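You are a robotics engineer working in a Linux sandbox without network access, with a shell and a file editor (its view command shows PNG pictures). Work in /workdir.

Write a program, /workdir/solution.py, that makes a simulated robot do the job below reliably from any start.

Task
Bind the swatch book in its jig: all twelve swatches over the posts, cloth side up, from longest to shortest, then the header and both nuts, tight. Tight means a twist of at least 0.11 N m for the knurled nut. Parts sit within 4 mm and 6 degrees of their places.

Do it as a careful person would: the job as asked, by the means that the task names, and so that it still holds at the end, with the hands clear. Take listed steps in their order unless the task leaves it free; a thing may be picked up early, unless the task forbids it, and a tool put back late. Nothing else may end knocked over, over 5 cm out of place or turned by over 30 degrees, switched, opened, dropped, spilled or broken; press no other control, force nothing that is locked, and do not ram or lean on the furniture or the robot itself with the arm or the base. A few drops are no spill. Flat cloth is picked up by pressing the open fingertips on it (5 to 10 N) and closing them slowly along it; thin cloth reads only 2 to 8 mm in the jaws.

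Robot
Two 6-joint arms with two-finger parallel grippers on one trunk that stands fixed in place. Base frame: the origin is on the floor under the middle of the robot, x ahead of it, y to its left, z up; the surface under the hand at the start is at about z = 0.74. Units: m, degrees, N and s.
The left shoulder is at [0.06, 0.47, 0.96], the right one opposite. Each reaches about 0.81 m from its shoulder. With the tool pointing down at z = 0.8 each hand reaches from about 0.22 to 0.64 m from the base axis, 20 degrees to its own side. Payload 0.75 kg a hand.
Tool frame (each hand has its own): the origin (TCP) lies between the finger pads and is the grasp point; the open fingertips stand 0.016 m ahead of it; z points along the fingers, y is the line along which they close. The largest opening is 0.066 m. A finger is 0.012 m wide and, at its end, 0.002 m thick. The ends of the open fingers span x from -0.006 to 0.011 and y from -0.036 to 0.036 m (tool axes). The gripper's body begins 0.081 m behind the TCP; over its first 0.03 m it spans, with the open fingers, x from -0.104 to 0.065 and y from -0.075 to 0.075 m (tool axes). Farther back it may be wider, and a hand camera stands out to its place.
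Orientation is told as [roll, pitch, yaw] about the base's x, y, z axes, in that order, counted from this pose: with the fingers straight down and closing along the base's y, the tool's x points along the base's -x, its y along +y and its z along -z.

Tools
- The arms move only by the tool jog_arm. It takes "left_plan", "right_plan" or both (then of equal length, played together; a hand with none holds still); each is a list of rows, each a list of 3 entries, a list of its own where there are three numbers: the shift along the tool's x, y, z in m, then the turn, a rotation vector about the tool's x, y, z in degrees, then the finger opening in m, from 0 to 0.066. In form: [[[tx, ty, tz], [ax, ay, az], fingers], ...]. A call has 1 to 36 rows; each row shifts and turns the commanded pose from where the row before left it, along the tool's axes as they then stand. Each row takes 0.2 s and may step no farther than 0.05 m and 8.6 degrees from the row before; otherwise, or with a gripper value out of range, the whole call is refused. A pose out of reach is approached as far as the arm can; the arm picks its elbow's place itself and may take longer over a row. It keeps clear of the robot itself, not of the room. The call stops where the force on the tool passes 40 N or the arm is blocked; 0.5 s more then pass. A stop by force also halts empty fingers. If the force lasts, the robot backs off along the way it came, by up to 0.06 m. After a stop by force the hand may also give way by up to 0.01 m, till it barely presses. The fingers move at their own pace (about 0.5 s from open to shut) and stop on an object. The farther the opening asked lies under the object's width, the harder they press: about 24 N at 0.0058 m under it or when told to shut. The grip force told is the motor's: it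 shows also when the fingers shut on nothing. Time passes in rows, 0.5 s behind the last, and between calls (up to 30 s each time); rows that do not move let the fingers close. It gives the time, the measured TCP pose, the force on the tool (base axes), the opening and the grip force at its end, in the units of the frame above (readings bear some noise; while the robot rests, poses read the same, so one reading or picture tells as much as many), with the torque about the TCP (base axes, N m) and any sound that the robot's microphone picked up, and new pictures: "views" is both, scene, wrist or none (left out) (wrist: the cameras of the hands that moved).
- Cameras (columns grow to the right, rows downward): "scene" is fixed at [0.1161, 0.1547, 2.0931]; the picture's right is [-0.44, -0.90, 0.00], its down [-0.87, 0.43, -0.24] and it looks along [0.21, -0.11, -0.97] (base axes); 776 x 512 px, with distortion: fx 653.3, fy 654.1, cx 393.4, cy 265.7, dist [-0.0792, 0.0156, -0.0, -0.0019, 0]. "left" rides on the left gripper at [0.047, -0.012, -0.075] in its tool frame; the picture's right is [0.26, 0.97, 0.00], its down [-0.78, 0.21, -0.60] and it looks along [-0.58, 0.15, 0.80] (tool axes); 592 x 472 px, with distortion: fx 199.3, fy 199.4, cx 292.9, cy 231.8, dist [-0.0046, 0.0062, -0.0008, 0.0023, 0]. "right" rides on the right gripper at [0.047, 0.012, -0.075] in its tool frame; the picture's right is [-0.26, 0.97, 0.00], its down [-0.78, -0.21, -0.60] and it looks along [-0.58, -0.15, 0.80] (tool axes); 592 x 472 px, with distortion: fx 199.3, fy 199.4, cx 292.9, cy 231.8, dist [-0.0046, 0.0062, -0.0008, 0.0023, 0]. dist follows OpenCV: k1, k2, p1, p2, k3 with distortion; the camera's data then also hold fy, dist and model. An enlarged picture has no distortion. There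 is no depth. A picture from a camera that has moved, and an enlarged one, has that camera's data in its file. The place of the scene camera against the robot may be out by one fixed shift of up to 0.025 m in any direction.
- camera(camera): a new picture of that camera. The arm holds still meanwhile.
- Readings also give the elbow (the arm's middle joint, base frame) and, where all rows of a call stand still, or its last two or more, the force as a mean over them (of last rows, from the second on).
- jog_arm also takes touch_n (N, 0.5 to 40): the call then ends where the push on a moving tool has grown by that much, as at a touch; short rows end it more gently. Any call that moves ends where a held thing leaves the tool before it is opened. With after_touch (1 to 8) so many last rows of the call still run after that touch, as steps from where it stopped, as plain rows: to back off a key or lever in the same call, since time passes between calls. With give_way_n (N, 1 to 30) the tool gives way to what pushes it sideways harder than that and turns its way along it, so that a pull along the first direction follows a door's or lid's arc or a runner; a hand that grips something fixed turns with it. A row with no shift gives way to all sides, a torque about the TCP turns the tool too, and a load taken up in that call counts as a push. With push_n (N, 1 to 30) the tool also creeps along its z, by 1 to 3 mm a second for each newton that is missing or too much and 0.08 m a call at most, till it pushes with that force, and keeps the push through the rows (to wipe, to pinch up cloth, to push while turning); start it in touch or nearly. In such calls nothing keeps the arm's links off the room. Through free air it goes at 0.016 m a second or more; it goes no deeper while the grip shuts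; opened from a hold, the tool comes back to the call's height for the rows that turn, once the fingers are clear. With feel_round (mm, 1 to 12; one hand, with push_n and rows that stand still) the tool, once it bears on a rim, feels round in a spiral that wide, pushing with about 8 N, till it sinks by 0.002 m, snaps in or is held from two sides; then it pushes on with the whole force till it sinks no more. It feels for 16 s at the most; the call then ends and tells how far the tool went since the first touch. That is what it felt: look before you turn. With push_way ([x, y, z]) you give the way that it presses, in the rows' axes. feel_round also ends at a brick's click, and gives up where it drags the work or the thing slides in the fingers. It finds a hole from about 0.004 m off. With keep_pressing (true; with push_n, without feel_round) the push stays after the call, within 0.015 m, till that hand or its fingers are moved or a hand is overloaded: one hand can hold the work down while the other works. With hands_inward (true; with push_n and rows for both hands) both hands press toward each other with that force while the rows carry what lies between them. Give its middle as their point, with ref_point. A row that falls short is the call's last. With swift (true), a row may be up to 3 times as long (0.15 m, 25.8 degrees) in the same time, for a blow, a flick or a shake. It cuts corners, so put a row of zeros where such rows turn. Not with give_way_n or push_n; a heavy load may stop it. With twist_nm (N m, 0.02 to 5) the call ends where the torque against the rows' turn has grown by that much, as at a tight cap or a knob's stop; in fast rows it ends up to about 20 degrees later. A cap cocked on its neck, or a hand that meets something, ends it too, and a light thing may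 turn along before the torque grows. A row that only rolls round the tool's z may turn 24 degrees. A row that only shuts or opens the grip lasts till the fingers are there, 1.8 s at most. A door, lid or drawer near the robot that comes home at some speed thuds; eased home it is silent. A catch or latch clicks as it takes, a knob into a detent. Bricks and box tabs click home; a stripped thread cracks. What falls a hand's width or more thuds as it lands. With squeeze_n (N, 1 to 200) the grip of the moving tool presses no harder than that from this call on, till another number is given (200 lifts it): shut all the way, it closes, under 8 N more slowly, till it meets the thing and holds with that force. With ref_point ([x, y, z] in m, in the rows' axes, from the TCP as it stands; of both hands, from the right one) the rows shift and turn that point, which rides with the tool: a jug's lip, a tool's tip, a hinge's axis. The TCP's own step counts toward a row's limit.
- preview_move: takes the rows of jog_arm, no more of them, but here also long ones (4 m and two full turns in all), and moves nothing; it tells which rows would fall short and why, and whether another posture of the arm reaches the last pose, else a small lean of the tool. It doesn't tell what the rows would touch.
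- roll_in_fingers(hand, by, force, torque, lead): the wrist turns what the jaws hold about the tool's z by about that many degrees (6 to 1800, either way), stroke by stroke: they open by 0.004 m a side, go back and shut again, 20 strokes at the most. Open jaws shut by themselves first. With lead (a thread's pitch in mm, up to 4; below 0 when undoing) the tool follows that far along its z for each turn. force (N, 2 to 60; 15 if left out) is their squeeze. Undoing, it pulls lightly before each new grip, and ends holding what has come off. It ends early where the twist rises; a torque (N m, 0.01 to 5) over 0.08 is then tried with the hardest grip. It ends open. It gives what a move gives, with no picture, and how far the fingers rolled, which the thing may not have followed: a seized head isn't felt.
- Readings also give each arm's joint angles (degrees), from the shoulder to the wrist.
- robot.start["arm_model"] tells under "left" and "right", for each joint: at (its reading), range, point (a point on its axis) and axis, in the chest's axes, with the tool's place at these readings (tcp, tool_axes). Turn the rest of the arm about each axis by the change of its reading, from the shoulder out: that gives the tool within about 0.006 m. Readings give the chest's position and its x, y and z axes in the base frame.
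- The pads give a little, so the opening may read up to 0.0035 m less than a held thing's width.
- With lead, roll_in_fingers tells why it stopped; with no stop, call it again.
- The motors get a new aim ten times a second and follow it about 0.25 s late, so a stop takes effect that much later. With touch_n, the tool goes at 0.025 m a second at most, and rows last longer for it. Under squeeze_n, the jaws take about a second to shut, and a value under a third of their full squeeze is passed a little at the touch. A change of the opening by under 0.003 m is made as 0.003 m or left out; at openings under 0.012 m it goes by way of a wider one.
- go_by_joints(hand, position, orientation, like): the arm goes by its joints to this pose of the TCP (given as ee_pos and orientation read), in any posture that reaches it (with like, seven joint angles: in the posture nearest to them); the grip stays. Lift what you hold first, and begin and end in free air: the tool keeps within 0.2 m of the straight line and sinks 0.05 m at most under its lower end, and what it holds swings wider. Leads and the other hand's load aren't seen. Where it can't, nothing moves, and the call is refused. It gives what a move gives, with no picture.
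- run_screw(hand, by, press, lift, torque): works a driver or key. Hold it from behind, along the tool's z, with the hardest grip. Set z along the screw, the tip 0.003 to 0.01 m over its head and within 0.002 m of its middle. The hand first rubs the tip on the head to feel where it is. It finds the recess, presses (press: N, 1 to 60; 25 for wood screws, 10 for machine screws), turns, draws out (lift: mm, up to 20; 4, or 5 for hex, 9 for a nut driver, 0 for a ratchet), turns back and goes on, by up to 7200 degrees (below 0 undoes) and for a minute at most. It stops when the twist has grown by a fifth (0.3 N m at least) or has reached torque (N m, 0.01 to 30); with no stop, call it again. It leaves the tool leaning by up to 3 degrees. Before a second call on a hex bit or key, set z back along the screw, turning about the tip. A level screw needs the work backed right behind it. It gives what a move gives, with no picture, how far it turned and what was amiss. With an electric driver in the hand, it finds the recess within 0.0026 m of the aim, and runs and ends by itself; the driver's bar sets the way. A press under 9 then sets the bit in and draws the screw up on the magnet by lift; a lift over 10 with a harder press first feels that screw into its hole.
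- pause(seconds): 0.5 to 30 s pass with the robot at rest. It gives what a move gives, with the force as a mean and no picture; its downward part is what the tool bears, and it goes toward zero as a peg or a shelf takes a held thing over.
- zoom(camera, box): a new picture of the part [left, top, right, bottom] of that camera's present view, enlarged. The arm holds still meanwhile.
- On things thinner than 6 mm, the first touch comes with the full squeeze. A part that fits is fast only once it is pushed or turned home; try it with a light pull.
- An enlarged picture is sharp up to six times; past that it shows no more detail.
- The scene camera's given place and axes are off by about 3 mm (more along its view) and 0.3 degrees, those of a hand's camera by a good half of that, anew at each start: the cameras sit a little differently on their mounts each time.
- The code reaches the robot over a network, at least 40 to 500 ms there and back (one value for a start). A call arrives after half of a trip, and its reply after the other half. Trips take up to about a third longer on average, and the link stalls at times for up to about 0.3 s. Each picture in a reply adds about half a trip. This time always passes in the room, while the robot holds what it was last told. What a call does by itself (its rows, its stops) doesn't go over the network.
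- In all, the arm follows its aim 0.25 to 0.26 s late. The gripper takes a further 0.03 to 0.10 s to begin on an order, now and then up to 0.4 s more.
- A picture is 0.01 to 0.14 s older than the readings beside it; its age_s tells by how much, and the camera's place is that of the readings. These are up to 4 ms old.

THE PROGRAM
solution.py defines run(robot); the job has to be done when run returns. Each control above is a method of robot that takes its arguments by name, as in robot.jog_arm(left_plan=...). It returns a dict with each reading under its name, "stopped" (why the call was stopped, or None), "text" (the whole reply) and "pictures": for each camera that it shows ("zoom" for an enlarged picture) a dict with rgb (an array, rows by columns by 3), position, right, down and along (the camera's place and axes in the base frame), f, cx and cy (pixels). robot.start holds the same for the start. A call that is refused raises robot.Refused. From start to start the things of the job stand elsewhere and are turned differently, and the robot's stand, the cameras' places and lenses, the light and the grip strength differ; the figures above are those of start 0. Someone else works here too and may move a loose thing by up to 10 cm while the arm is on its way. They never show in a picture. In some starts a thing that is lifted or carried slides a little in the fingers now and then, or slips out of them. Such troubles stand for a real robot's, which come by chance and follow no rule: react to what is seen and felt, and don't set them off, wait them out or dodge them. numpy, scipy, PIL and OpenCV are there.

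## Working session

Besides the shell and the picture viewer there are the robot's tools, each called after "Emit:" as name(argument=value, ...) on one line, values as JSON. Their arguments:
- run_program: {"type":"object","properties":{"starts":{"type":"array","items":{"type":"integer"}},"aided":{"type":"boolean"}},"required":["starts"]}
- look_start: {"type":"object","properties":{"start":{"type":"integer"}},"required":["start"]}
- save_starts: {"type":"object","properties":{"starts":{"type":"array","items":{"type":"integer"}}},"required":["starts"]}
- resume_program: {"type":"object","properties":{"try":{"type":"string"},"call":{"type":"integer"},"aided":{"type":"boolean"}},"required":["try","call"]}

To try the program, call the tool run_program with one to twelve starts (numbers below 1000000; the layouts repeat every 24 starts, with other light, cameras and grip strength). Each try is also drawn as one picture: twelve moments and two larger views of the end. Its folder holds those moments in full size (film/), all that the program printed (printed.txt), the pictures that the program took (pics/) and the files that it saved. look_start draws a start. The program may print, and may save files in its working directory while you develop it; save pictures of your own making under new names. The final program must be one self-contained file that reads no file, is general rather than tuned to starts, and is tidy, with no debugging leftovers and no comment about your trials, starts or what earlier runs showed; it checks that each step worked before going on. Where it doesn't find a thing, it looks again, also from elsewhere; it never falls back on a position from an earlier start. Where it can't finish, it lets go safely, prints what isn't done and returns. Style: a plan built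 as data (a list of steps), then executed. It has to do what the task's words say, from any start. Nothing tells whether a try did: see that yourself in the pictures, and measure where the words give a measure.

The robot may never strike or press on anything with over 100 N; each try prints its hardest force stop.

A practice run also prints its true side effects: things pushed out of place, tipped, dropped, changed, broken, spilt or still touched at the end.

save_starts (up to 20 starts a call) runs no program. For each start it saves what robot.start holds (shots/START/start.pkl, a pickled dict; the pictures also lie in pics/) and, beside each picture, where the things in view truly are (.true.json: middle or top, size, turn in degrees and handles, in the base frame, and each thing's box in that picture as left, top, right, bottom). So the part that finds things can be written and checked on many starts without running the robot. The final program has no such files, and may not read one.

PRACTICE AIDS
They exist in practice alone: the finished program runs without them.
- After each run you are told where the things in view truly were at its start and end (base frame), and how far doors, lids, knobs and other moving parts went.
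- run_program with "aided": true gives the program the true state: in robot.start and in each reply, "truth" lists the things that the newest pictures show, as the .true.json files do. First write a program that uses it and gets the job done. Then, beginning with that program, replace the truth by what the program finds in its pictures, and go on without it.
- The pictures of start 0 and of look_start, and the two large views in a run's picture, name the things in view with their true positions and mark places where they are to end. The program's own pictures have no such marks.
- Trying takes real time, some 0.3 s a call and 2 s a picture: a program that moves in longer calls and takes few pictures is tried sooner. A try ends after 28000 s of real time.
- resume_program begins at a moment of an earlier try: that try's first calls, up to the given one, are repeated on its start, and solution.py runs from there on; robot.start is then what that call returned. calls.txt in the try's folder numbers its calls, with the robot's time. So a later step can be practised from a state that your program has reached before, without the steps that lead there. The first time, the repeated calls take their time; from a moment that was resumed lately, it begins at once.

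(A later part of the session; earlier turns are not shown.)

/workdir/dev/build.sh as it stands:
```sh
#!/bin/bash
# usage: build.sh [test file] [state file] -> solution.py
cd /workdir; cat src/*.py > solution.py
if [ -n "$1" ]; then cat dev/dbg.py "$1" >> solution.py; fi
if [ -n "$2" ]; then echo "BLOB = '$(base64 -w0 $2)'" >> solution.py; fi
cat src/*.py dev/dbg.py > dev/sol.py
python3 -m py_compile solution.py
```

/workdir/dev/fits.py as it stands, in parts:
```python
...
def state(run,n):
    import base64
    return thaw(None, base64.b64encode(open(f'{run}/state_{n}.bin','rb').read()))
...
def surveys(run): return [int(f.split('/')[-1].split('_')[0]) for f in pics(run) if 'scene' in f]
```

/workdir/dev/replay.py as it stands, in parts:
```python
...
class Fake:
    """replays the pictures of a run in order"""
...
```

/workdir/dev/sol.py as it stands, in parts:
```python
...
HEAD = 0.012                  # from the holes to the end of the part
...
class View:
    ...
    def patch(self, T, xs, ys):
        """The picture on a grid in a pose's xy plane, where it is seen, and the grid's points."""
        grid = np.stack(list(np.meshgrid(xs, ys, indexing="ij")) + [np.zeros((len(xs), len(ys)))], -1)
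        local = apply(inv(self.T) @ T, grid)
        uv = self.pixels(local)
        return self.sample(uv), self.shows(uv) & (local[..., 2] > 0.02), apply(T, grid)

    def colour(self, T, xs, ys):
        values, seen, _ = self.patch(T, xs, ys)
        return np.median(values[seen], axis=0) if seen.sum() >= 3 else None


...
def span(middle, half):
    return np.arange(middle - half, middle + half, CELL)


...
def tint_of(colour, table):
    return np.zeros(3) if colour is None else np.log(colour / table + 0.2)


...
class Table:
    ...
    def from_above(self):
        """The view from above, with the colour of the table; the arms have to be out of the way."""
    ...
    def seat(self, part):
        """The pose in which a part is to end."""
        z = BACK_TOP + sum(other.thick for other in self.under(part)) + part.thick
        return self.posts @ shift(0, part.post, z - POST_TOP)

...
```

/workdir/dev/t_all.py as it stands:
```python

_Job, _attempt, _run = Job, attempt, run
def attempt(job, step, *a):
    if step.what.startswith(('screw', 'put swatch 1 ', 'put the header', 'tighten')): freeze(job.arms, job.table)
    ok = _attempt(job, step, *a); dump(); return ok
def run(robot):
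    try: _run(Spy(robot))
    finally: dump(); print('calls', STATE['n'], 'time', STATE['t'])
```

```bash
cd /workdir; cat src/h_carry.py src/i_nuts.py
```

```text
# ---------------------------------------------------------------- taking a part and setting it down

HOVER = 0.028                 # above a grasp, from where the part is looked at
SQUEEZE = 0.008               # how far under a part's width the fingers are told to go


def head_corners(part, grow):
    return np.maximum(part.corners(grow), (-0.05, -1, -1))


def refit(arm, table, part):
    """Measures a lying part with the hand's camera; tells whether it is about where it was."""
    view = arm.look(head_corners(part, 0.012), part.T)
    if part.kind == "nut":
        table.cover_book(view)
    yaw_doubt = 1e-4 if part.kind == "nut" else 4 * DEG
    found = best_pose(view, part, [(seen_at_height(part.T, view.T[:3, 3], part.T[2, 3] + rise), [0.006, 0.006, 0.003, lean, lean, yaw_doubt])
                                   for rise, lean in [(0, DEG)] + [(rise, 5 * DEG) for rise in (0, 0.007, -0.007, 0.015, -0.015)]], 0.012)
    note("  refit", part.name, found is not None and dshow(gap(part.T, found)))
    if found is not None:
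        part.T = found if tilt(found) > 2.5 * DEG and part.kind != "nut" else levelled(found)
    return found is not None


def sight_part(arm, table, part, hover):
    """Measures a lying part from this pose of the hand or, where it is hidden, from higher up and to either side."""
    for aside in (0, 0.025, -0.025):
        travel(arm, arm.pulled_in(raised(shift(*aside * hover[:3, 1]) @ hover, TRAVEL) if aside else hover))
        if refit(arm, table, part):
            return aside == 0
    part.missed_at = part.T
    raise Trouble("%s is not where it was" % part.name)


def holds_on(arm):
    return arm.held is not None and abs(arm.width - width_in(arm.held, arm.load)) < 0.004


def inspect(arm, view=None):
    """Measures anew how the held part sits in the fingers, where it may have slid down or swung."""
    part = arm.held
    if not holds_on(arm):
        raise Trouble("%s is not in the fingers" % part.name)
    view = view or arm.look(head_corners(part, 0.012), arm.pose @ arm.load)
    closing = abs(arm.load[1, :3])
    doubt = np.r_[0.004 - 0.002 * closing, (3 + 3 * closing[:2]) * DEG, 1e-4 if part.kind == "nut" else 2 * DEG]
    changes = [(0, 0), (0.006, 0)] + [(slide, pitch * DEG) for pitch in (8, -8, 16, -16, 26, -26) for slide in (0, 0.006)]
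    found = best_pose(view, part, [(shift(z=-slide) @ view.hand @ pitched(pitch) @ arm.load, doubt) for slide, pitch in changes], 0.01)
    if found is None:
        raise Trouble("%s is not to be seen in the fingers" % part.name)
    note("  inspect", dshow(gap(view.hand @ arm.load, found)), "at", show(found), "depth", mm(-inv(inv(view.hand) @ found)[2, 3]))
    arm.load = inv(view.hand) @ found
    return found


def on_ribs(part):
    return part.kind == "swatch" and abs(part.T[2, 3] - part.thick - RIBS) < 0.003 and tilt(part.T) < 2.5 * DEG


def sink_for(leg):
    """How much deeper than the hold the fingers go: well under a flat part where there is room, never to one below it."""
    part = leg.part
    if part.kind == "nut":
        return leg.sink
    if on_others(part):
        return -0.0012
    return 0.005 if on_ribs(part) and abs(leg.hold[0, 3] - part.middle()[0]) < 0.008 else 0.0025


def grasp(table, leg):
    """Comes down beside a part, looking at it on the way, and shuts the fingers on it."""
    arm, part, nut = leg.arm, leg.part, leg.part.kind == "nut"

    def goal(rise):
        return shift(z=rise) @ part.T @ leg.grasp
    arm.opening = leg.opening
    if not sight_part(arm, table, part, goal(HOVER + 0.015 * nut)):
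        travel(arm, arm.pulled_in(goal(HOVER)))
    arm.move(within_reach(arm, goal(0.014 if nut else 0.009)), step=0.008)
    if not refit(arm, table, part) and not sight_part(arm, table, part, goal(0.02)):
        travel(arm, arm.pulled_in(goal(0.014)))
    sink = sink_for(leg)
    arm.move(within_reach(arm, goal(-sink)), step=0.008, free=False)
    if sink < 0:
        arm.settle(goal(-sink), across=0.003, height=0.0007, tries=3)
    note("  down", mm(sink), mm(arm.miss(goal(-sink))))
    arm.grip(width_in(part, leg.hold) - SQUEEZE)
    note("  grip", mm(arm.width), arm.reply[arm.name + "_finger_force"], mm(arm.miss(goal(-sink))))
    arm.held, arm.taken_at = part, arm.pose
    arm.load = inv(nudge(leg.hold, gap(goal(0), arm.pose) * (1, 0, 1, 0, 1, 0)))


def take(table, leg):
    """Lifts a part; one that slides toward the fingertips as it comes up is put back and taken anew."""
    arm, part = leg.arm, leg.part
    for last_try in (False, False, True):
        grasp(table, leg)
        arm.move(arm.pulled_in(shift(z=0.03) @ arm.pose), step=0.01)
        inspect(arm)
        if last_try or inv(arm.load)[2, 3] < leg.hold[2, 3] + 0.0025 - min(sink_for(leg), 0):
            break
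        set_down(arm, table, part.T)
    if on_ribs(part):
        table.slots.append(levelled(part.T) @ shift(*part.middle()))


def let_go(arm, rise=HOVER):
    """Opens the fingers and draws them up from what they held."""
    opening = min(arm.width + 0.014, OPEN)
    arm.held = None
    arm.grip(opening)
    arm.move(arm.pulled_in(shift(z=rise) @ arm.pose), step=0.01)


def lay_down(arm, hand):
    """Lowers the hand to a pose at which its load bears on what is under it, and lets go."""
    above = within_reach(arm, arm.pulled_in(shift(z=0.006) @ hand))
    arm.move(above, step=0.008, free=False)
    arm.settle(above, across=0.003, height=0.003, tries=2)
    arm.move(within_reach(arm, arm.pulled_in(shift(z=-0.001) @ hand)), step=0.008, free=False)
    let_go(arm)


def set_down(arm, table, stop):
    """Lays the held part at this pose."""
    part = arm.held
    travel(arm, arm.pulled_in(shift(z=0.02) @ stop @ inv(arm.load)))
    inspect(arm)
    part.T = stop
    lay_down(arm, stop @ inv(arm.load))
    sight_part(arm, table, part, arm.pose)


def empty_hand(arm, table):
    """Puts back what the hand still holds, and draws the open fingers up."""
    if holds_on(arm):
        with suppress(Trouble):
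            set_down(arm, table, arm.held.T)
    if holds_on(arm):
        with suppress(Trouble):
            travel(arm, arm.pulled_in(shift(z=0.025) @ arm.taken_at))
            lay_down(arm, arm.taken_at)
    let_go(arm)


# ---------------------------------------------------------------- over the posts

def both_posts(grow):
    return np.vstack([post_corners(y, grow) for y in (-HOLE_Y, HOLE_Y)])


def sight_posts(arm, table, posts):
    """Brings the held part up behind the posts and measures both in one picture."""
    part = arm.held
    rise = max(table.seat(part)[2, 3] + 0.009 - POST_TOP, -0.010)

    def behind(back, aside):
        eye = apply(inv(arm.load), arm.mount[:3, 3])
        return posts @ shift(-HEAD - back - max((rise + 0.018) * (HEAD - eye[0]) / eye[2], 0.015), aside, rise) @ inv(arm.load)
    travel(arm, arm.pulled_in(behind(0.012, 0)))
    for back, aside, reach in [(0, 0, 0.004), (0.006, 0, 0.004), (0.012, 0.008, 0.007), (0.012, -0.008, 0.007)]:
        arm.move(arm.pulled_in(behind(back, aside)), step=0.008)
        tips, head = np.maximum(both_posts(2 * reach), (-1, -1, -0.025)), head_corners(part, 0.003)
        view = arm.look(np.vstack([apply(posts, tips), apply(arm.pose @ arm.load, head)]))
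        view.cover(part.corners(0.0005), inspect(arm, view))
        found = fit_posts(view, posts, reach)
        note("  posts", None if found is None else mm(found[:3, 3] - table.posts[:3, 3]))
        if found is not None:
            return found
    raise Trouble("the posts are not to be seen")


def holding(arm, T):
    """The hand's pose for a pose of the held part; at the end of its reach, the part's tail may hang a little."""
    for pitch in np.arange(7) * DEG:
        hand = T @ pitched(pitch) @ inv(arm.load)
        if np.linalg.norm(arm.outstretch(hand)) < STRETCH + 0.004:
            return hand
    raise Trouble("%s sits too far askew in the fingers" % arm.held.name)


def lower(arm, posts, depth):
    """Takes the held part's underside this far below the tips, stirring where it catches; tells if it got there."""
    part, holes = arm.held, arm.load[:3, 3]
    goal = holding(arm, shift(z=part.thick - depth) @ posts)
    for stir in (0, 0.0013, 0.002, 0.0028):
        arm.creep(goal, holes, free=False, stir=stir)
        note("   lowered", mm(arm.miss(goal, holes)))
        seen = inspect(arm)
        reached = posts[2, 3] - apply(seen, [(0, y, -part.thick) for y in (-HOLE_Y, HOLE_Y)])[:, 2].max()
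        note("  DEPTH", part.name, arm.name, mm(stir), mm(depth), mm(reached), mm(seen[:2, 3] - posts[:2, 3]))
        if reached > depth - 0.004:
            return True
    return False


def bring_down(arm, table, posts):
    """Lowers the held part by stages: over the tips, past the end of the thread, and to just above the stack."""
    part, past_thread = arm.held, THREAD_LENGTH + 0.007
    above_stack = max(-inv(arm.load)[2, 3] - part.thick + 0.003, 0.005)
    last = max(POST_TOP - table.seat(part)[2, 3] + part.thick - above_stack, past_thread)
    stages = np.r_[0.008, np.linspace(past_thread, last, int(np.ceil((last - past_thread) / 0.014)) + 1)]
    now = posts[2, 3] - (arm.pose @ arm.load)[2, 3] + part.thick
    return all(lower(arm, posts, depth) for depth in stages if depth > now or depth == stages[-1])


def look_at_stack(arm, table, part, posts):
    """Looks for a flat part on the posts: at home on the stack, or caught above it. Tells whether it is there."""
    seat = shift(z=table.seat(part)[2, 3] - POST_TOP) @ posts
    highest = min(posts[2, 3] + part.thick, arm.pose[2, 3] - 0.01) - seat[2, 3]
    view = arm.look(np.vstack([head_corners(part, 0.012) + rise * UP for rise in (0, highest)]), seat)
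    starts = [seat] + [shift(z=rise) @ seat @ pitched(pitch * DEG) for rise in np.arange(0.006, highest + 0.007, 0.007) for pitch in (3, 12)]
    for start in starts:
        fit = locate(view, part, start, [0.003, 0.003, 0.003, 2 * DEG, (1 if start is seat else 5) * DEG, 2 * DEG], 0.005)
        off = gap(seat, fit.T)
        note("  stack", part.name, dshow(off), fit.seen.round(2), fit.support.round(2))
        if merit(fit) > LEAST_MERIT[part.kind] and np.hypot(*off[:2]) < 0.005 and off[2] > -0.7 * part.thick:
            part.T, part.placed = fit.T, bool(off[2] < 0.003 and tilt(fit.T) < 3 * DEG)
            return True
    return False


def leave_on_stack(arm, table, posts):
    part = arm.held
    let_go(arm, 0.02)
    if not look_at_stack(arm, table, part, posts):
        raise Trouble("%s is not to be seen on the stack" % part.name)


def thread(arm, table):
    """Brings the held flat part down over the posts and leaves it on the stack."""
    part, posts = arm.held, table.posts

    def above(clearance):
        return holding(arm, shift(z=part.thick + clearance) @ posts)
    for _ in range(4):
        posts = sight_posts(arm, table, posts)
        arm.move(arm.pulled_in(raised(arm.pose, above(0.014)[2, 3])), arm.pulled_in(above(0.014)), above(0.008), step=0.008)
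        inspect(arm)
        arm.settle(above(0.004), arm.load[:3, 3], across=0.0013, height=0.003, tries=2)
        if np.hypot(*arm.miss(above(0.004), arm.load[:3, 3])[:2]) < 0.003 and bring_down(arm, table, posts):
            return leave_on_stack(arm, table, posts)
        arm.move(arm.pulled_in(above(0.014)), step=0.006, free=False)
    raise Trouble("%s did not go over the posts" % part.name)


def ease_home(table, leg):
    """Takes hold again of a flat part that has caught on the posts, and brings it down."""
    grasp(table, replace(leg, grasp=leg.hold))
    posts = level(*leg.part.T[:2, 3], POST_TOP, heading(table.posts))
    bring_down(leg.arm, table, posts)
    leave_on_stack(leg.arm, table, posts)


# ---------------------------------------------------------------- the nuts

FOOT = np.array([0, 0, -NUT_HEIGHT])
LEAD_IN = 0.003               # how far a centred nut drops over its post before the thread takes
RUN_DOWN = 0.006              # and how far it runs on the thread
SEATED = 0.0014               # the widest gap that a picture shows under a seated nut
NIP = 28 * DEG                # in longer strokes a nut that no longer turns would roll out of the fingers
SNUG, TIGHT, HARD = 0.06, 0.11, 0.22          # twists, which the arm counts beyond the friction of its joints


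def sight_header(arm, table, nut, T):
    """One picture of the header and of a nut at about this pose; gives the view and the header's pose in it, if it shows."""
    header = table.header
    view = arm.look(np.vstack([apply(header.T, header.corners(0.002)[::2]), apply(T, nut.corners(0.005))]))
    bare = view.covered.copy()
    view.cover(nut.corners(0.001), T)
    for other in table.nuts:
        if other.placed and other is not nut:
            view.cover(other.corners(0.002), other.T)
    found = best_pose(view, header, [(header.T, [0.004, 0.004, 0.003, 0.5 * DEG, 0.5 * DEG, 3 * DEG])], 0.008)
    view.covered = bare
    return view, found


def gap_under(arm, table, nut):
    """Looks for a nut on its post and gives the gap between it and the header; None if it is not there."""
    expected = nut.T if nut.placed else shift(z=RUN_DOWN) @ table.seat(nut)
    view, header = sight_header(arm, table, nut, expected)
    found = best_pose(view, nut, [(shift(z=rise) @ expected, [0.003, 0.003, 0.002, DEG, DEG, 1e-4]) for rise in (0, -0.005, 0.004)], 0.006)
    if found is None:
        return None
    x, y, z = apply(inv(table.header.T if header is None else header) @ found, FOOT) - (0, nut.post, 0)
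    note("  NUT", mm((x, y, z)), "to go", mm(nut.to_go), "NO HEADER" if header is None else "", TRUE_NUT(arm))
    if np.hypot(x, y) > (0.008 if header is None else 0.004):
        return None
    nut.T = level(*found[:3, 3])
    if header is None:
        return nut.to_go
    nut.to_go = np.clip(nut.to_go, z - 0.0013 if z > SEATED else -np.inf, max(z, 0) + 0.0003)
    return z


def swing_round(arm, place, hold, end, pace=7.5 * DEG, **options):
    """Swings the hand about the upright through a place, as far as this azimuth."""
    start = heading(arm.pose @ inv(hold))
    count = int(abs(end - start) / pace) + 1
    arm.move(*[level(*place, azimuth) @ hold for azimuth in np.linspace(start, end, count + 1)[1:]], **options)


def turn_nut(arm, nut, hold, half, twist, pace=7.5 * DEG):
    """Turns the gripped nut clockwise and opens the fingers; tells whether its twist ended the stroke."""
    start, end, stiff = heading(arm.pose @ inv(hold)), arm.azimuth(nut.T) - half, False
    try:
        swing_round(arm, nut.T[:3, 3] - PITCH * half / np.pi * UP, hold, end, pace, free=False, twist_nm=twist)
    except Stopped as stop:
        stiff = "torque" in str(stop)
        if not stiff:
            raise
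    advance = PITCH * (start - heading(arm.pose @ inv(hold))) / (2 * np.pi)
    note("  TURN", "%.0f of %.0f" % (advance / PITCH * 360, (start - end) / DEG), "%.3f" % twist, "STIFF" if stiff else "free", mm(arm.pose[:3, 3] - apply(nut.T @ hold, (0, 0, 0))), mm(arm.width))
    nut.T, nut.to_go = shift(z=-advance) @ nut.T, nut.to_go - advance
    arm.grip(NUT_OPENING)
    return stiff


def sight_tip(arm, table, over):
    """Holds the nut as low over its post as still lets the camera see the tip, and measures both in one picture."""
    nut = arm.held
    for higher in (0, 0.004, 0.008, 0.014):
        eye = apply(inv(arm.load), arm.mount[:3, 3])
        clear = 0.003 + higher + 0.012 * (eye[2] + NUT_HEIGHT) / -eye[0]
        travel(arm, arm.pulled_in(over(clear + 0.004)))
        arm.move(arm.pulled_in(over(clear), 0), step=0.004)
        view, header = sight_header(arm, table, nut, arm.pose @ arm.load)
        view.cover(nut.corners(), inspect(arm, view))
        tip = None if header is None else fit_tip(view, header, nut.post)
        if tip is not None:
            return tip
    raise Trouble("the post for %s is not to be seen" % nut.name)


def start_nut(arm, table):
    """Sets the held nut on its post and turns it into the thread."""
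    nut, seat = arm.held, table.seat(arm.held)
    half = np.clip(stroke_of(arm, seat, inv(arm.load)), 15 * DEG, 45 * DEG)
    tip = apply(table.header.T, (0, nut.post, TIP_ABOVE_HEADER))

    def over(rise):
        return level(*tip - FOOT + rise * UP, arm.azimuth(seat) + half) @ inv(arm.load)
    for _ in range(4):
        tip = sight_tip(arm, table, over)
        arm.settle(over(0.002), apply(arm.load, FOOT), across=0.001, height=0.003, tries=3)
        for stir in (0, 0.0013, 0.002, 0.003):
            arm.creep(over(-LEAD_IN - 0.003), apply(arm.load, FOOT), free=False, stir=stir)
            sunk = tip - apply(inspect(arm), FOOT)
            note("  SUNK", mm(stir), mm(sunk))
            if sunk[2] > 0.7 * LEAD_IN:
                break
        if sunk[2] > 0.7 * LEAD_IN and np.hypot(*sunk[:2]) < 0.004:
            nut.T, nut.placed, nut.to_go, arm.held = level(*tip - FOOT - LEAD_IN * UP), True, RUN_DOWN, None
            turn_nut(arm, nut, inv(arm.load), half, TIGHT)
            return
    raise Trouble("%s did not go onto its post" % nut.name)


def surround(arm, table, nut, hold, half):
    """Brings the open fingers round a nut on its post, at the start of a stroke; gives the gap under the nut."""
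    def goal():
        return level(*nut.T[:3, 3], arm.azimuth(nut.T) + half) @ hold
    measured = None
    if arm.in_step and np.linalg.norm(arm.miss(goal())) < 0.01:
        swing_round(arm, nut.T[:3, 3], hold, arm.azimuth(nut.T) + half)
        measured = gap_under(arm, table, nut)
    for rise in (0.02, 0.03, 0.012):
        if measured is None:
            arm.opening = NUT_OPENING
            travel(arm, arm.pulled_in(shift(z=rise) @ goal()))
            measured = gap_under(arm, table, nut)
            if measured is not None:
                arm.move(goal(), step=0.008)
                measured = gap_under(arm, table, nut) or measured
    if measured is None:
        nut.placed, nut.T = False, None
        raise Trouble("%s is not on its post" % nut.name)
    arm.settle(goal(), across=0.0015, tries=3)
    return measured


def run_down(arm, table, nut, hold):
    """Turns a nut till it bears on the header: in long strokes at first, in short ones near the end."""
    longest, twist, stiff = stroke_of(arm, table.seat(nut), hold), SNUG, False
    for _ in range(70):
        half = np.clip(np.pi * (nut.to_go - 0.0003) / PITCH, 20 * DEG, longest)
        if surround(arm, table, nut, hold, half) < SEATED and (stiff or nut.to_go < -0.0015):
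            return
        twist = min(twist + 0.015 * stiff, TIGHT)
        arm.grip(0)
        stiff = turn_nut(arm, nut, hold, half, twist)
    raise Trouble("%s does not run down" % nut.name)


def tighten(arm, table, nut, hold):
    """Nips a seated nut up as hard as the fingers can turn it, and feels in between that it resists."""
    def nip(twist):
        surround(arm, table, nut, hold, NIP / 2)
        arm.grip(0)
        return turn_nut(arm, nut, hold, NIP / 2, twist, 3.5 * DEG)
    nip(HARD)
    nip(HARD)
    if not any(nip(twist) for twist in [TIGHT, 0.09, 0.075] + [SNUG] * 9):
        raise Trouble("%s does not feel tight" % nut.name)
    nip(HARD)
    if surround(arm, table, nut, hold, 0) > SEATED + 0.0005:
        raise Trouble("%s does not bear on the header" % nut.name)
```

```bash
cd /workdir; cat src/j_job.py; cat dev/t_nutdrop.py
```

```text
# ---------------------------------------------------------------- the job

class Job:
    """The robot's two arms and its table; each method is a step, which raises Trouble if it did not work."""

    def __init__(self, robot):
        self.arms = [Arm(robot, name) for name in ("left", "right")]
        self.table = Table(robot)
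        self.working = None       # the arm that is not parked
        self.upset = False        # whether the last step went wrong
        self.stack_seen = True    # whether the stack has been looked at since then

    def use(self, arm):
        """Parks the other arm, so that this one has the table to itself."""
        if self.working not in (None, arm):
            travel(self.working, park_pose(self.working))
        self.working = arm
        return arm

    def clear_the_view(self):
        for arm in self.arms:
            arm.swing_to(arm.posture(park_pose(arm)))

    def survey(self):
        self.use(None)
        self.table.survey()

    def calibrate(self, arm):
        calibrate(self.use(arm), self.table)

    def leg_at_posts(self, part):
        leg = cheapest(final_legs(self.arms, self.table, Room(self.arms, self.table, part), part))
        self.use(leg.arm)
        return replace(leg, grasp=leg.hold)

    def look_at_posts(self, part):
        """Looks whether a part is on the posts already; tells whether it is."""
        table, leg = self.table, self.leg_at_posts(part)
        arm, seat = leg.arm, table.seat(part)
        if part.kind == "nut":
            seat = level(*seat[:3, 3], arm.azimuth(seat))
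        arm.opening = OPEN
        travel(arm, arm.pulled_in(raised(seat @ leg.hold, POST_TOP + 0.025)))
        if part.kind != "nut":
            return look_at_stack(arm, table, part, table.posts)
        part.to_go = RUN_DOWN
        part.placed = gap_under(arm, table, part) is not None
        return part.placed

    def find(self, part):
        """Looks for a part from above, on the posts, and with each hand, till its place is known."""
        if part.T is None:
            self.survey()
        if part.T is not None and part.missed_at is not None and lies_at(part, part.T, part.missed_at):
            part.T = part.missed_at = None
        if all(other.placed for other in self.table.under(part)) and (part.T is None or self.table.over_posts(part)):
            self.look_at_posts(part)
        for arm in self.arms:
            if part.T is None:
                look_around(self.use(arm), self.table, part)
        if part.T is None:
            raise Trouble("%s is not to be found" % part.name)

    def carry(self, leg):
        note("== LEG", leg.part.name, leg.arm.name, "cost %.1f" % leg.cost, "lean %.0f" % (np.arccos(-leg.hold[2, 2]) / DEG), show(leg.part.T), "STOP " + show(leg.stop) if leg.stop is not None else "")
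        self.use(leg.arm)
        take(self.table, leg)
        if leg.stop is not None:
            set_down(leg.arm, self.table, leg.stop)
        elif leg.part.kind == "nut":
            start_nut(leg.arm, self.table)
        else:
            thread(leg.arm, self.table)

    def free_small_parts(self):
        """Takes nuts and header aside if the stack would later be in the way of the hand that fetches them."""
        arms, table = self.arms, self.table
        for _ in range(4):
            legs = (way_aside(arms, table, part) for part in table.nuts + [table.header] if part.T is not None and gets_shut_in(arms, table, part))
            leg = next(filter(None, legs), None)
            if leg is None:
                return
            self.carry(leg)

    def check_stack(self, top):
        top.placed = False
        self.stack_seen = self.look_at_posts(top)
        if not self.stack_seen:
            top.T = None

    def put_on(self, part):
        """Brings a part onto the posts, after any that belongs under it and has come off."""
        for _ in range(12):
            due = next((other for other in self.table.under(part) + [part] if not other.placed), None)
            if due is None:
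                return
            self.find(due)
            if due.placed:
                continue
            if self.table.caught(due):
                ease_home(self.table, self.leg_at_posts(due))
            elif not self.stack_seen and due.kind != "nut" and self.table.under(due) and not on_others(due):
                self.check_stack(self.table.under(due)[-1])
            else:
                self.carry(next_leg(self.arms, self.table, due))
        raise Trouble("%s does not get home" % part.name)

    def screw_down(self, nut):
        self.put_on(nut)
        leg = self.leg_at_posts(nut)
        run_down(leg.arm, self.table, nut, leg.hold)

    def tighten(self, nut):
        if not nut.placed or nut.to_go > 0.0005:
            self.screw_down(nut)
        leg = self.leg_at_posts(nut)
        tighten(leg.arm, self.table, nut, leg.hold)

    def check_book(self):
        self.use(None)
        wrong = self.table.out_of_order()
        if wrong:
            raise Trouble("not to be seen in the stack: " + ", ".join(part.name for part in wrong))

    def withdraw(self):
        """Empties the working hand and parks it."""
        if self.working is not None:
            empty_hand(self.working, self.table)
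        self.use(None)

    def start_afresh(self):
        self.withdraw()
        self.table.survey()
        self.upset = self.stack_seen = False


@dataclass
class Step:
    what: str
    action: callable
    args: tuple = ()
    vital: bool = True        # whether the later steps depend on it


def make_plan(job):
    table = job.table
    plan = [Step("take the arms out of the camera's view", job.clear_the_view), Step("find the parts", job.survey)]
    plan += [Step("locate the %s hand" % arm.name, job.calibrate, (arm,)) for arm in job.arms]
    plan += [Step("look the table over", job.survey), Step("clear the ground round the jig", job.free_small_parts, vital=False)]
    plan += [Step("put %s over the posts" % part.name, job.put_on, (part,)) for part in table.swatches + [table.header]]
    for nut in table.nuts:
        plan += [Step("screw %s down" % nut.name, job.screw_down, (nut,), vital=False),
                 Step("tighten %s" % nut.name, job.tighten, (nut,), vital=False)]
    plan += [Step("retighten %s" % nut.name, job.tighten, (nut,), vital=False) for nut in table.nuts]
    return plan + [Step("check the book", job.check_book)]


def attempt(job, step, tries=5):
    """Does a step; after a mishap, starts afresh from what the table then shows. Tells whether it worked."""
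    for _ in range(tries):
        try:
            if job.upset:
                job.start_afresh()
            note("==== STEP", step.what, _)
            step.action(*step.args)
            return True
        except Exception as trouble:
            job.upset = True
            print("Trouble with the step '%s': %s" % (step.what, trouble))
            note("!!!!", traceback.format_exc(limit=-3) if not isinstance(trouble, Trouble) else repr(trouble))
    return False


def run(robot):
    job = Job(robot)
    plan, undone = make_plan(job), []
    for index, step in enumerate(plan):
        if not attempt(job, step):
            undone += plan[index:] if step.vital else [step]
            if step.vital:
                break
    attempt(job, Step("take the hands clear", job.withdraw), 3)
    print("Not done: " + "; ".join(step.what for step in undone) if undone else "The book is bound.")

def run(robot):
    robot = Spy(robot)
    try:
        job = Job(robot); table = job.table
        for step in make_plan(job)[:5]: attempt(job, step)
        freeze(job.arms, table)
        def nuts(): 
            robot.camera(camera='scene'); return [t for t in robot.truth if 'nut' in t['name']]
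        job.use(None); tr = nuts()
        off = np.mean([n.T[:2, 3] for n in table.nuts], axis=0) - np.mean([t['centre'][:2] for t in tr], axis=0)
        for k, nut in enumerate(table.nuts):
            leg = route(job.arms, table, nut); arm = job.use(leg.arm)
            take(table, leg)
            goal = nut.T[:2, 3] - (0.015, 0)
            T = shift(*goal, 0.835) @ pointing(np.arccos(-leg.hold[2, 2]) + 62 * DEG, arm.azimuth(nut.T) + (0.5 - k) * arm.side * 0.6)
            arm.move(arm.pulled_in(raised(arm.pose, TRAVEL)), raised(T, TRAVEL), T)
            arm.held = None; arm.grip(0.03); robot.pause(seconds=2)
            job.use(None); tr = nuts(); note('DROP', mm(goal - off), [(t['centre'], t['yaw'], t['tilt']) for t in tr])
            table.survey(); note('FOUND', [None if n.T is None else mm(n.T[:2, 3] - off) for n in table.nuts])
        for t in tr:
            if t['tilt'] > 30:
                p = np.r_[t['centre'][:2] + off, t['centre'][2]]
                arm = job.use(min(job.arms, key=lambda a: np.linalg.norm(a.points[1, :2] - p[:2]))); arm.opening = OPEN
                for yaw in (-135, -90, -45, 0, 45, 90, 135, 170):
                    try:
                        travel(arm, arm.pulled_in(shift(*p + 0.045 * UP) @ frame(turn((0, 0, arm.azimuth(shift(*p)))) @ turn((0, -20 * DEG, 0))) @ pointing(0, yaw * DEG)))
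                        v = arm.look(table.nuts[0].corners(0.014), shift(*p + 0.008 * UP)); locate(v, table.nuts[0], shift(*p + 0.008 * UP), [0.006] * 3 + [DEG] * 3, 0.012)
                        note('LOOK', yaw, t['centre'], t['yaw'], t['tilt'])
                    except Trouble as e: note('no', yaw, e)
        job.use(None)
    finally: dump()
    print('\n'.join(n for n in NOTES if 'DROP' in n or 'FOUND' in n))
```

```bash
cd /workdir; ls runs | tr '\n' ' ' | tail -c 900; echo; for d in runs/02[6-9]_* runs/03[01]_*; do grep -H -B3 '!!!!.*\(Stopped\|not in the fingers\)' $d/notes.txt 2>/dev/null | cut -c1-210; done | head -50; cat dev/overheads.py
```

```text
003_start1 004_start1 005_start1 006_start1 007_start0 007_start6 008_start0 009_start0 010_start17 010_start4 011_start10 011_start20 011_start25 011_start3 011_start32 011_start38 011_start42 011_start9 012_start6 013_start0 014_start0 014_start3 015_start0 015_start3 016_start0 016_start3 017_start0 018_start0 019_start0 020_start0 021_start0 022_start0 023_start0 024_start0 025_start0 026_start11 026_start12 026_start13 026_start15 026_start16 026_start19 026_start2 026_start21 026_start22 026_start23 026_start5 026_start7 027_start51 027_start53 027_start54 027_start65 028_start72 028_start73 028_start74 028_start76 028_start79 028_start80 028_start81 028_start82 029_start0 030_start2 031_start83 031_start84 031_start85 031_start86 031_start87 031_start88 031_start90 031_start91 032_start101 032_start103 032_start109 032_start112 033_start101 033_start103 033_start112 
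runs/027_start51/notes.txt-209 t306   down [-0.3 -0.1 -1. ] [-0.1  0.  -0. ] [0.3 0.  1. ]
runs/027_start51/notes.txt-210 t308   grip 56.9 29.1 [ 0.1 -0.6 -0. ]
runs/027_start51/notes.txt-212 t309   inspect [-1.   0.1 -0.1] [-0.1 -0.4 -0.1] [1.   1.   0.33 0.  ] [1. 1. 1. 0.] at [ 469.4 -256.9  787.9] yaw 20.2 tilt [-0.2 -0. ]
runs/027_start51/notes.txt:213 t314 !!!! Stopped('stopped in row 19 (right hand): the held thing left the tool; the commanded pose is now the measured one')
runs/028_start73/notes.txt-478 t682   moved the right nut [507.3 355.9 770. ] yaw -0.0 tilt [ 0. -0.]
runs/028_start73/notes.txt-478 t682 ==== STEP put the header over the posts 1
runs/028_start73/notes.txt-478 t682 == LEG the header left cost 0.0 lean 0 [226.2 147.  750. ] yaw -50.5 tilt [ 0.1 -0.1] 
runs/028_start73/notes.txt:479 t692 !!!! Stopped('a pose is out of reach')
runs/028_start73/notes.txt-491 t699 ==== STEP put the header over the posts 2
runs/028_start73/notes.txt-491 t699 == LEG the header left cost 0.0 lean 0 [226.2 147.  750. ] yaw -50.5 tilt [ 0.1 -0. ] 
runs/028_start73/notes.txt:492 t709 !!!! Stopped('a pose is out of reach')
runs/028_start73/notes.txt-504 t717 ==== STEP put the header over the posts 3
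runs/028_start73/notes.txt-504 t717 == LEG the header left cost 0.0 lean 0 [226.2 147.  750. ] yaw -50.5 tilt [ 0.1 -0.1] 
runs/028_start73/notes.txt:505 t727 !!!! Stopped('a pose is out of reach')
runs/028_start73/notes.txt-517 t734 ==== STEP put the header over the posts 4
runs/028_start73/notes.txt-517 t734 == LEG the header left cost 0.0 lean 0 [226.1 147.  750. ] yaw -50.6 tilt [ 0.1 -0. ] 
runs/028_start73/notes.txt:518 t744 !!!! Stopped('a pose is out of reach')
runs/028_start79/notes.txt-364 t584    post score 1.14 fall 42
runs/028_start79/notes.txt-364 t584   posts [ 0.6  0.1 -0.1]
runs/028_start79/notes.txt-365 t587    settle 0 [0.6 1.3 3.6] 0.1
runs/028_start79/notes.txt:366 t588 !!!! Stopped('stopped in row 1 (left hand): the held thing left the tool; the commanded pose is now the measured one')
runs/028_start82/notes.txt-177 t383    lowered [ 0.8 -1.1  4.8]
runs/028_start82/notes.txt-178 t383   inspect [-1.3  0.3 -0.8] [ 0.2  0.4 -0.1] [1.   1.   0.35 0.  ] [0.67 0.91 1.   0.  ] at [577.2  82.7 804. ] yaw 0.3 tilt [-4.1 -0.1]
runs/028_start82/notes.txt-178 t383   DEPTH swatch 1 left 2.0 45.0 34.4 [-0.9 -0.7]
runs/028_start82/notes.txt:179 t387 !!!! Stopped('stopped in row 14 (left hand): the held thing left the tool; the commanded pose is now the measured one')
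runs/031_start86/notes.txt-93 t163   grip 56.7 32.5 [ 2.6 -0.6  0.4]
runs/031_start86/notes.txt-95 t165     fit swatch 2 1.00 [0.5 0.2 0.8] [-0.3 -0.5 -0. ] [1.   1.   0.35 0.   1.  ] [1. 1. 1. 0. 1.]
runs/031_start86/notes.txt-95 t165   inspect [0.5 0.2 0.8] [-0.3 -0.5 -0. ] at [484.1 249.4 789.7] yaw -8.9 tilt [-0.5  0.1] depth 7.0
runs/031_start86/notes.txt:96 t170 !!!! Stopped('stopped in row 17 (left hand): the held thing left the tool; the commanded pose is now the measured one')
"""all later surveys of aided runs -> /tmp/overheads.pkl: (tag, view, colour, table, truth)"""
import sys; sys.path.insert(0,'/workdir/dev')
from fits import *
out=[]
for r in sorted(sum((glob.glob('runs/'+g) for g in sys.argv[1:]),[])):
    S=sorted(int(f.split('_')[-1][:-4]) for f in glob.glob(r+'/state_*.bin'))
    if not S: continue
    log=pickle.load(open(r+'/log.pkl','rb')); calls=[l for l in log if l[1]=='camera' and l[2]['camera']=='scene']
    last=None
    for first,call in zip(surveys(r),calls):
        tr=call[3].get('truth'); key=str([(t['centre'],t['tilt']) for t in tr if 'nut' in t['name']])+str(len(tr))
        if key==last: continue
        last=key
        arms,tb=state(r,S[0]); tb.robot=Fake(r,first); view,colour=tb.from_above()
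        view.img=np.uint8(view.img.clip(0,255)); out.append(('%s:%d'%(r[5:].replace('start',''),call[0]),view,colour,tb.posts,tr))
pickle.dump(out,open('/tmp/overheads.pkl','wb')); print(len(out))
```

```bash
cd /workdir; grep '====\|!!!!\|== LEG' runs/031_start84/notes.txt | cut -c1-150 | awk 'NR>6' | head -70
```

```text
54 t99 ==== STEP put swatch 1 over the posts 0
54 t99 == LEG swatch 1 left cost 1.4 lean 20 [438.9 -80.9 759. ] yaw -10.0 tilt [ 0. -0.] 
84 t152 ==== STEP put swatch 2 over the posts 0
84 t152 == LEG swatch 2 left cost 0.2 lean 5 [433.5 400.1 759. ] yaw 1.3 tilt [-0.1 -0.1] 
113 t195 ==== STEP put swatch 3 over the posts 0
113 t195 == LEG swatch 3 right cost 0.7 lean 0 [ 413.7 -165.7  759. ] yaw -10.4 tilt [-0.1  0.1] STOP [424.  -94.9 758.6] yaw -25.0 tilt [0. 0.]
130 t227 == LEG swatch 3 left cost 1.0 lean 20 [424.6 -94.5 759.2] yaw -25.6 tilt [0. 0.] 
160 t273 ==== STEP put swatch 4 over the posts 0
160 t273 == LEG swatch 4 left cost 0.2 lean 10 [424.8 311.8 759. ] yaw 0.9 tilt [ 0. -0.] 
203 t346 ==== STEP put swatch 5 over the posts 0
203 t346 == LEG swatch 5 right cost 0.7 lean 0 [ 388.5 -250.5  759. ] yaw -10.1 tilt [0. 0.] STOP [ 407.5 -102.6  758.2] yaw -40.0 tilt [0. 0.]
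220 t378 == LEG swatch 5 left cost 0.8 lean 15 [ 406.7 -101.6  759.4] yaw -39.8 tilt [0. 0.] 
249 t429 ==== STEP put swatch 6 over the posts 0
249 t429 == LEG swatch 6 left cost 0.3 lean 10 [416.  223.6 759. ] yaw 0.8 tilt [-0. -0.] 
276 t467 ==== STEP put swatch 7 over the posts 0
276 t467 == LEG swatch 7 right cost 0.8 lean 0 [ 566.1 -192.6  759. ] yaw -9.9 tilt [ 0.1 -0. ] STOP [ 390.2 -103.3  758.5] yaw -54.9 tilt [0. 0.]
293 t500 == LEG swatch 7 left cost 0.7 lean 15 [ 390.7 -101.6  759.3] yaw -54.9 tilt [0. 0.] 
319 t543 ==== STEP put swatch 8 over the posts 0
319 t543 == LEG swatch 8 left cost 0.5 lean 15 [579.8 313.9 759. ] yaw 1.0 tilt [ 0.  -0.1] 
345 t579 ==== STEP put swatch 9 over the posts 0
345 t579 == LEG swatch 9 right cost 1.1 lean 15 [ 571.6 -104.2  759. ] yaw -10.7 tilt [-0.   0.1] STOP [384.9 -93.9 758.1] yaw -54.6 tilt [0. 0.]
362 t614 == LEG swatch 9 left cost 0.7 lean 15 [385.  -88.5 759.4] yaw -54.1 tilt [0. 0.] 
398 t689 ==== STEP put swatch 10 over the posts 0
398 t689 == LEG swatch 10 right cost 0.9 lean 0 [ 536.  -276.5  759. ] yaw -10.2 tilt [0. 0.] STOP [382.  -89.8 758.1] yaw -54.6 tilt [0. 0.]
415 t723 == LEG swatch 10 left cost 0.8 lean 15 [383.5 -87.4 759.5] yaw -54.6 tilt [0. 0.] 
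440 t765 ==== STEP put swatch 11 over the posts 0
440 t765 == LEG swatch 11 left cost 0.7 lean 15 [563.6 401.9 759. ] yaw 0.8 tilt [ 0. -0.] 
462 t798 ==== STEP put swatch 12 over the posts 0
462 t798 == LEG swatch 12 left cost 0.7 lean 15 [560.9 225.6 759. ] yaw 0.8 tilt [-0.  0.] 
485 t830 ==== STEP put the header over the posts 0
485 t830 == LEG the header left cost 0.9 lean 20 [281.7 134.7 750. ] yaw 174.2 tilt [0. 0.] 
506 t868 ==== STEP screw the left nut down 0
506 t868 == LEG the left nut right cost 2.1 lean 48 [616.1   7.  756. ] yaw 0.0 tilt [ 0. -0.] STOP [320.   0. 756.] yaw 120.0 tilt [0. 0.]
523 t903 == LEG the left nut left cost 0.0 lean 24 [322.1   2.4 756.7] yaw 120.0 tilt [0. 0.] 
656 t1217 ==== STEP tighten the left nut 0
686 t1261 ==== STEP screw the right nut down 0
686 t1261 == LEG the right nut right cost 2.8 lean 48 [691.2 -98.2 756. ] yaw 0.0 tilt [-0.  0.] STOP [320.   0. 756.] yaw 120.0 tilt [0. 0.]
704 t1298 == LEG the right nut left cost 0.4 lean 27 [322.1   2.5 756.8] yaw 120.0 tilt [0. 0.] 
852 t1638 ==== STEP tighten the right nut 0
891 t1696 ==== STEP retighten the left nut 0
921 t1741 ==== STEP retighten the right nut 0
955 t1794 ==== STEP check the book 0
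963 t1799 ==== STEP take the hands clear 0
```

```bash
cd /workdir; dev/build.sh dev/t_all.py; cat dev/fits.py | head -60; cat > /tmp/oo.py <<'EOF'
import sys; sys.path.insert(0,'/workdir/dev')
from fits import *
ims=[]
for r in sorted(glob.glob('runs/031_*')):
    S=sorted(int(f.split('_')[-1][:-4]) for f in glob.glob(r+'/state_*.bin'))
    arms,tb=state(r,S[-1]); tb.robot=Fake(r,surveys(r)[-1]); view,colour=tb.from_above()
    rows=[]
    for part in tb.swatches:
        d=[np.linalg.norm(tint_of(view.colour(tb.seat(part), span(HEAD-part.length+0.005,0.002), span(y,0.005)),colour)-part.tint) for y in (-0.018,0,0.018)]
        rows.append('%2d/%2d/%2d'%tuple(100*np.array(d)))
    print(r[-2:],' '.join(rows))
    ims.append(view.patch(tb.seat(tb.swatches[5]),np.arange(-0.2,0.04,0.0005),np.arange(-0.06,0.06,0.0005))[0][::-1,::-1])
import cv2; cv2.imwrite('/tmp/m.png',np.hstack(ims)[...,::-1].clip(0,255).astype('uint8'))
T=np.array([p.tint for p in tb.swatches]); D=np.linalg.norm(T[:,None]-T,axis=2); print(np.diag(D,1).round(2), (D+9*np.eye(12)).min(1).round(2))
EOF
python3 /tmp/oo.py
```

```text
import sys; sys.path.insert(0,'/workdir/dev')
from replay import *
import zlib, sol
def pics(run):
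    fs=[f for f in glob.glob(run+'/pics/*.png') if not f.split('/')[-1].startswith('000_')]
    return sorted(fs,key=lambda f:int(f.split('/')[-1].split('_')[0]))
def view_of(run,it,fs=None):
    v=View(load((fs or pics(run))[it['pic']-1])); v.T=it['T']; v.hand=it['hand']
    v.covered=np.frombuffer(zlib.decompress(it['covered']),np.uint8).reshape(v.height,v.width).copy(); return v
def items(run): return pickle.load(open(run+'/fits.pkl','rb'))
def draw(v,part,Ts,scale=1):
    img=cv2.resize(v.img*(1-.3*v.covered[...,None]),None,fx=scale,fy=scale,interpolation=cv2.INTER_CUBIC)
    for T,c in zip(Ts,[(0,255,0),(255,0,0),(0,255,255)]):
        for e,_,_ in edges_of(v,part,T)(T):
            for u in v.project(e[:,:3],T): cv2.circle(img,tuple(np.clip((u+.5)*scale,-999,9999).astype(int).tolist()),1,c,-1)
    return img
def state(run,n):
    import base64
    return thaw(None, base64.b64encode(open(f'{run}/state_{n}.bin','rb').read()))
def heightpic(tb,v,part=None,box=(.2,.72,-.2,.35),scale=1):
    xs,ys=np.arange(box[0],box[1],CELL),np.arange(box[2],box[3],CELL)
    im=v.patch(shift(z=TABLE),xs,ys)[0]; pts=v.patch(shift(z=TABLE),xs,ys)[2]
    h=np.clip((tb.heights(part)[cells(pts)]-TABLE)/.025,0,1)
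    im2=im*.6; im2[...,2]+=h*150
    return np.hstack([im[::-1,::-1],im2[::-1,::-1]])
def surveys(run): return [int(f.split('/')[-1].split('_')[0]) for f in pics(run) if 'scene' in f]
83 27/13/23 25/15/15 10/15/17 23/27/31 22/21/17 12/11/14  6/ 9/ 2  7/ 8/ 8  5/ 5/ 3  6/ 9/ 5 10/ 8/ 9  2/ 3/ 2
84 30/19/24 29/20/20 15/17/18 35/34/34 23/22/17 20/15/18  6/ 9/ 2 15/15/16  5/ 5/ 3  7/ 6/ 2 15/14/ 9  2/ 3/ 2
85 30/20/26 32/24/23 13/15/19 31/38/37 23/20/16 23/19/22  9/10/ 9 16/15/17 14/12/10 13/13/ 8 17/14/12  5/ 5/ 3
86 14/29/19 36/32/24 17/19/20 25/29/31 22/26/23 19/15/19 13/14/15 17/19/17 14/13/ 9 19/18/12 15/11/12  1/ 2/ 1
87 26/13/22 22/18/15 10/14/14 22/23/19 19/18/10 15/12/13  4/ 8/ 3  9/10/ 9  3/ 2/ 1  4/ 6/ 6  9/ 5/ 3  2/ 1/ 1
88 25/20/19 35/26/23 13/15/17 38/40/41 20/23/16 22/19/25  6/ 8/ 3 14/15/17  6/ 7/ 2  5/ 7/ 3 18/16/14  5/ 4/ 6
90 29/23/25 35/35/31  7/ 9/11 36/40/44  5/ 7/ 4 19/16/21  6/ 9/ 4 18/19/20 10/ 8/ 8  2/ 3/ 1 17/14/15  1/ 1/ 1
91 33/19/32 35/30/29 12/16/20 35/41/35 15/15/ 7 22/19/21  6/ 8/ 4 16/16/15 12/ 9/ 4  8/ 9/ 4 17/16/14  7/ 8/ 6
[0.72 0.4  0.78 0.22 0.59 0.65 0.35 0.5  0.62 0.22 0.3 ] [0.72 0.4  0.4  0.22 0.22 0.5  0.35 0.35 0.5  0.22 0.22 0.3 ]
```

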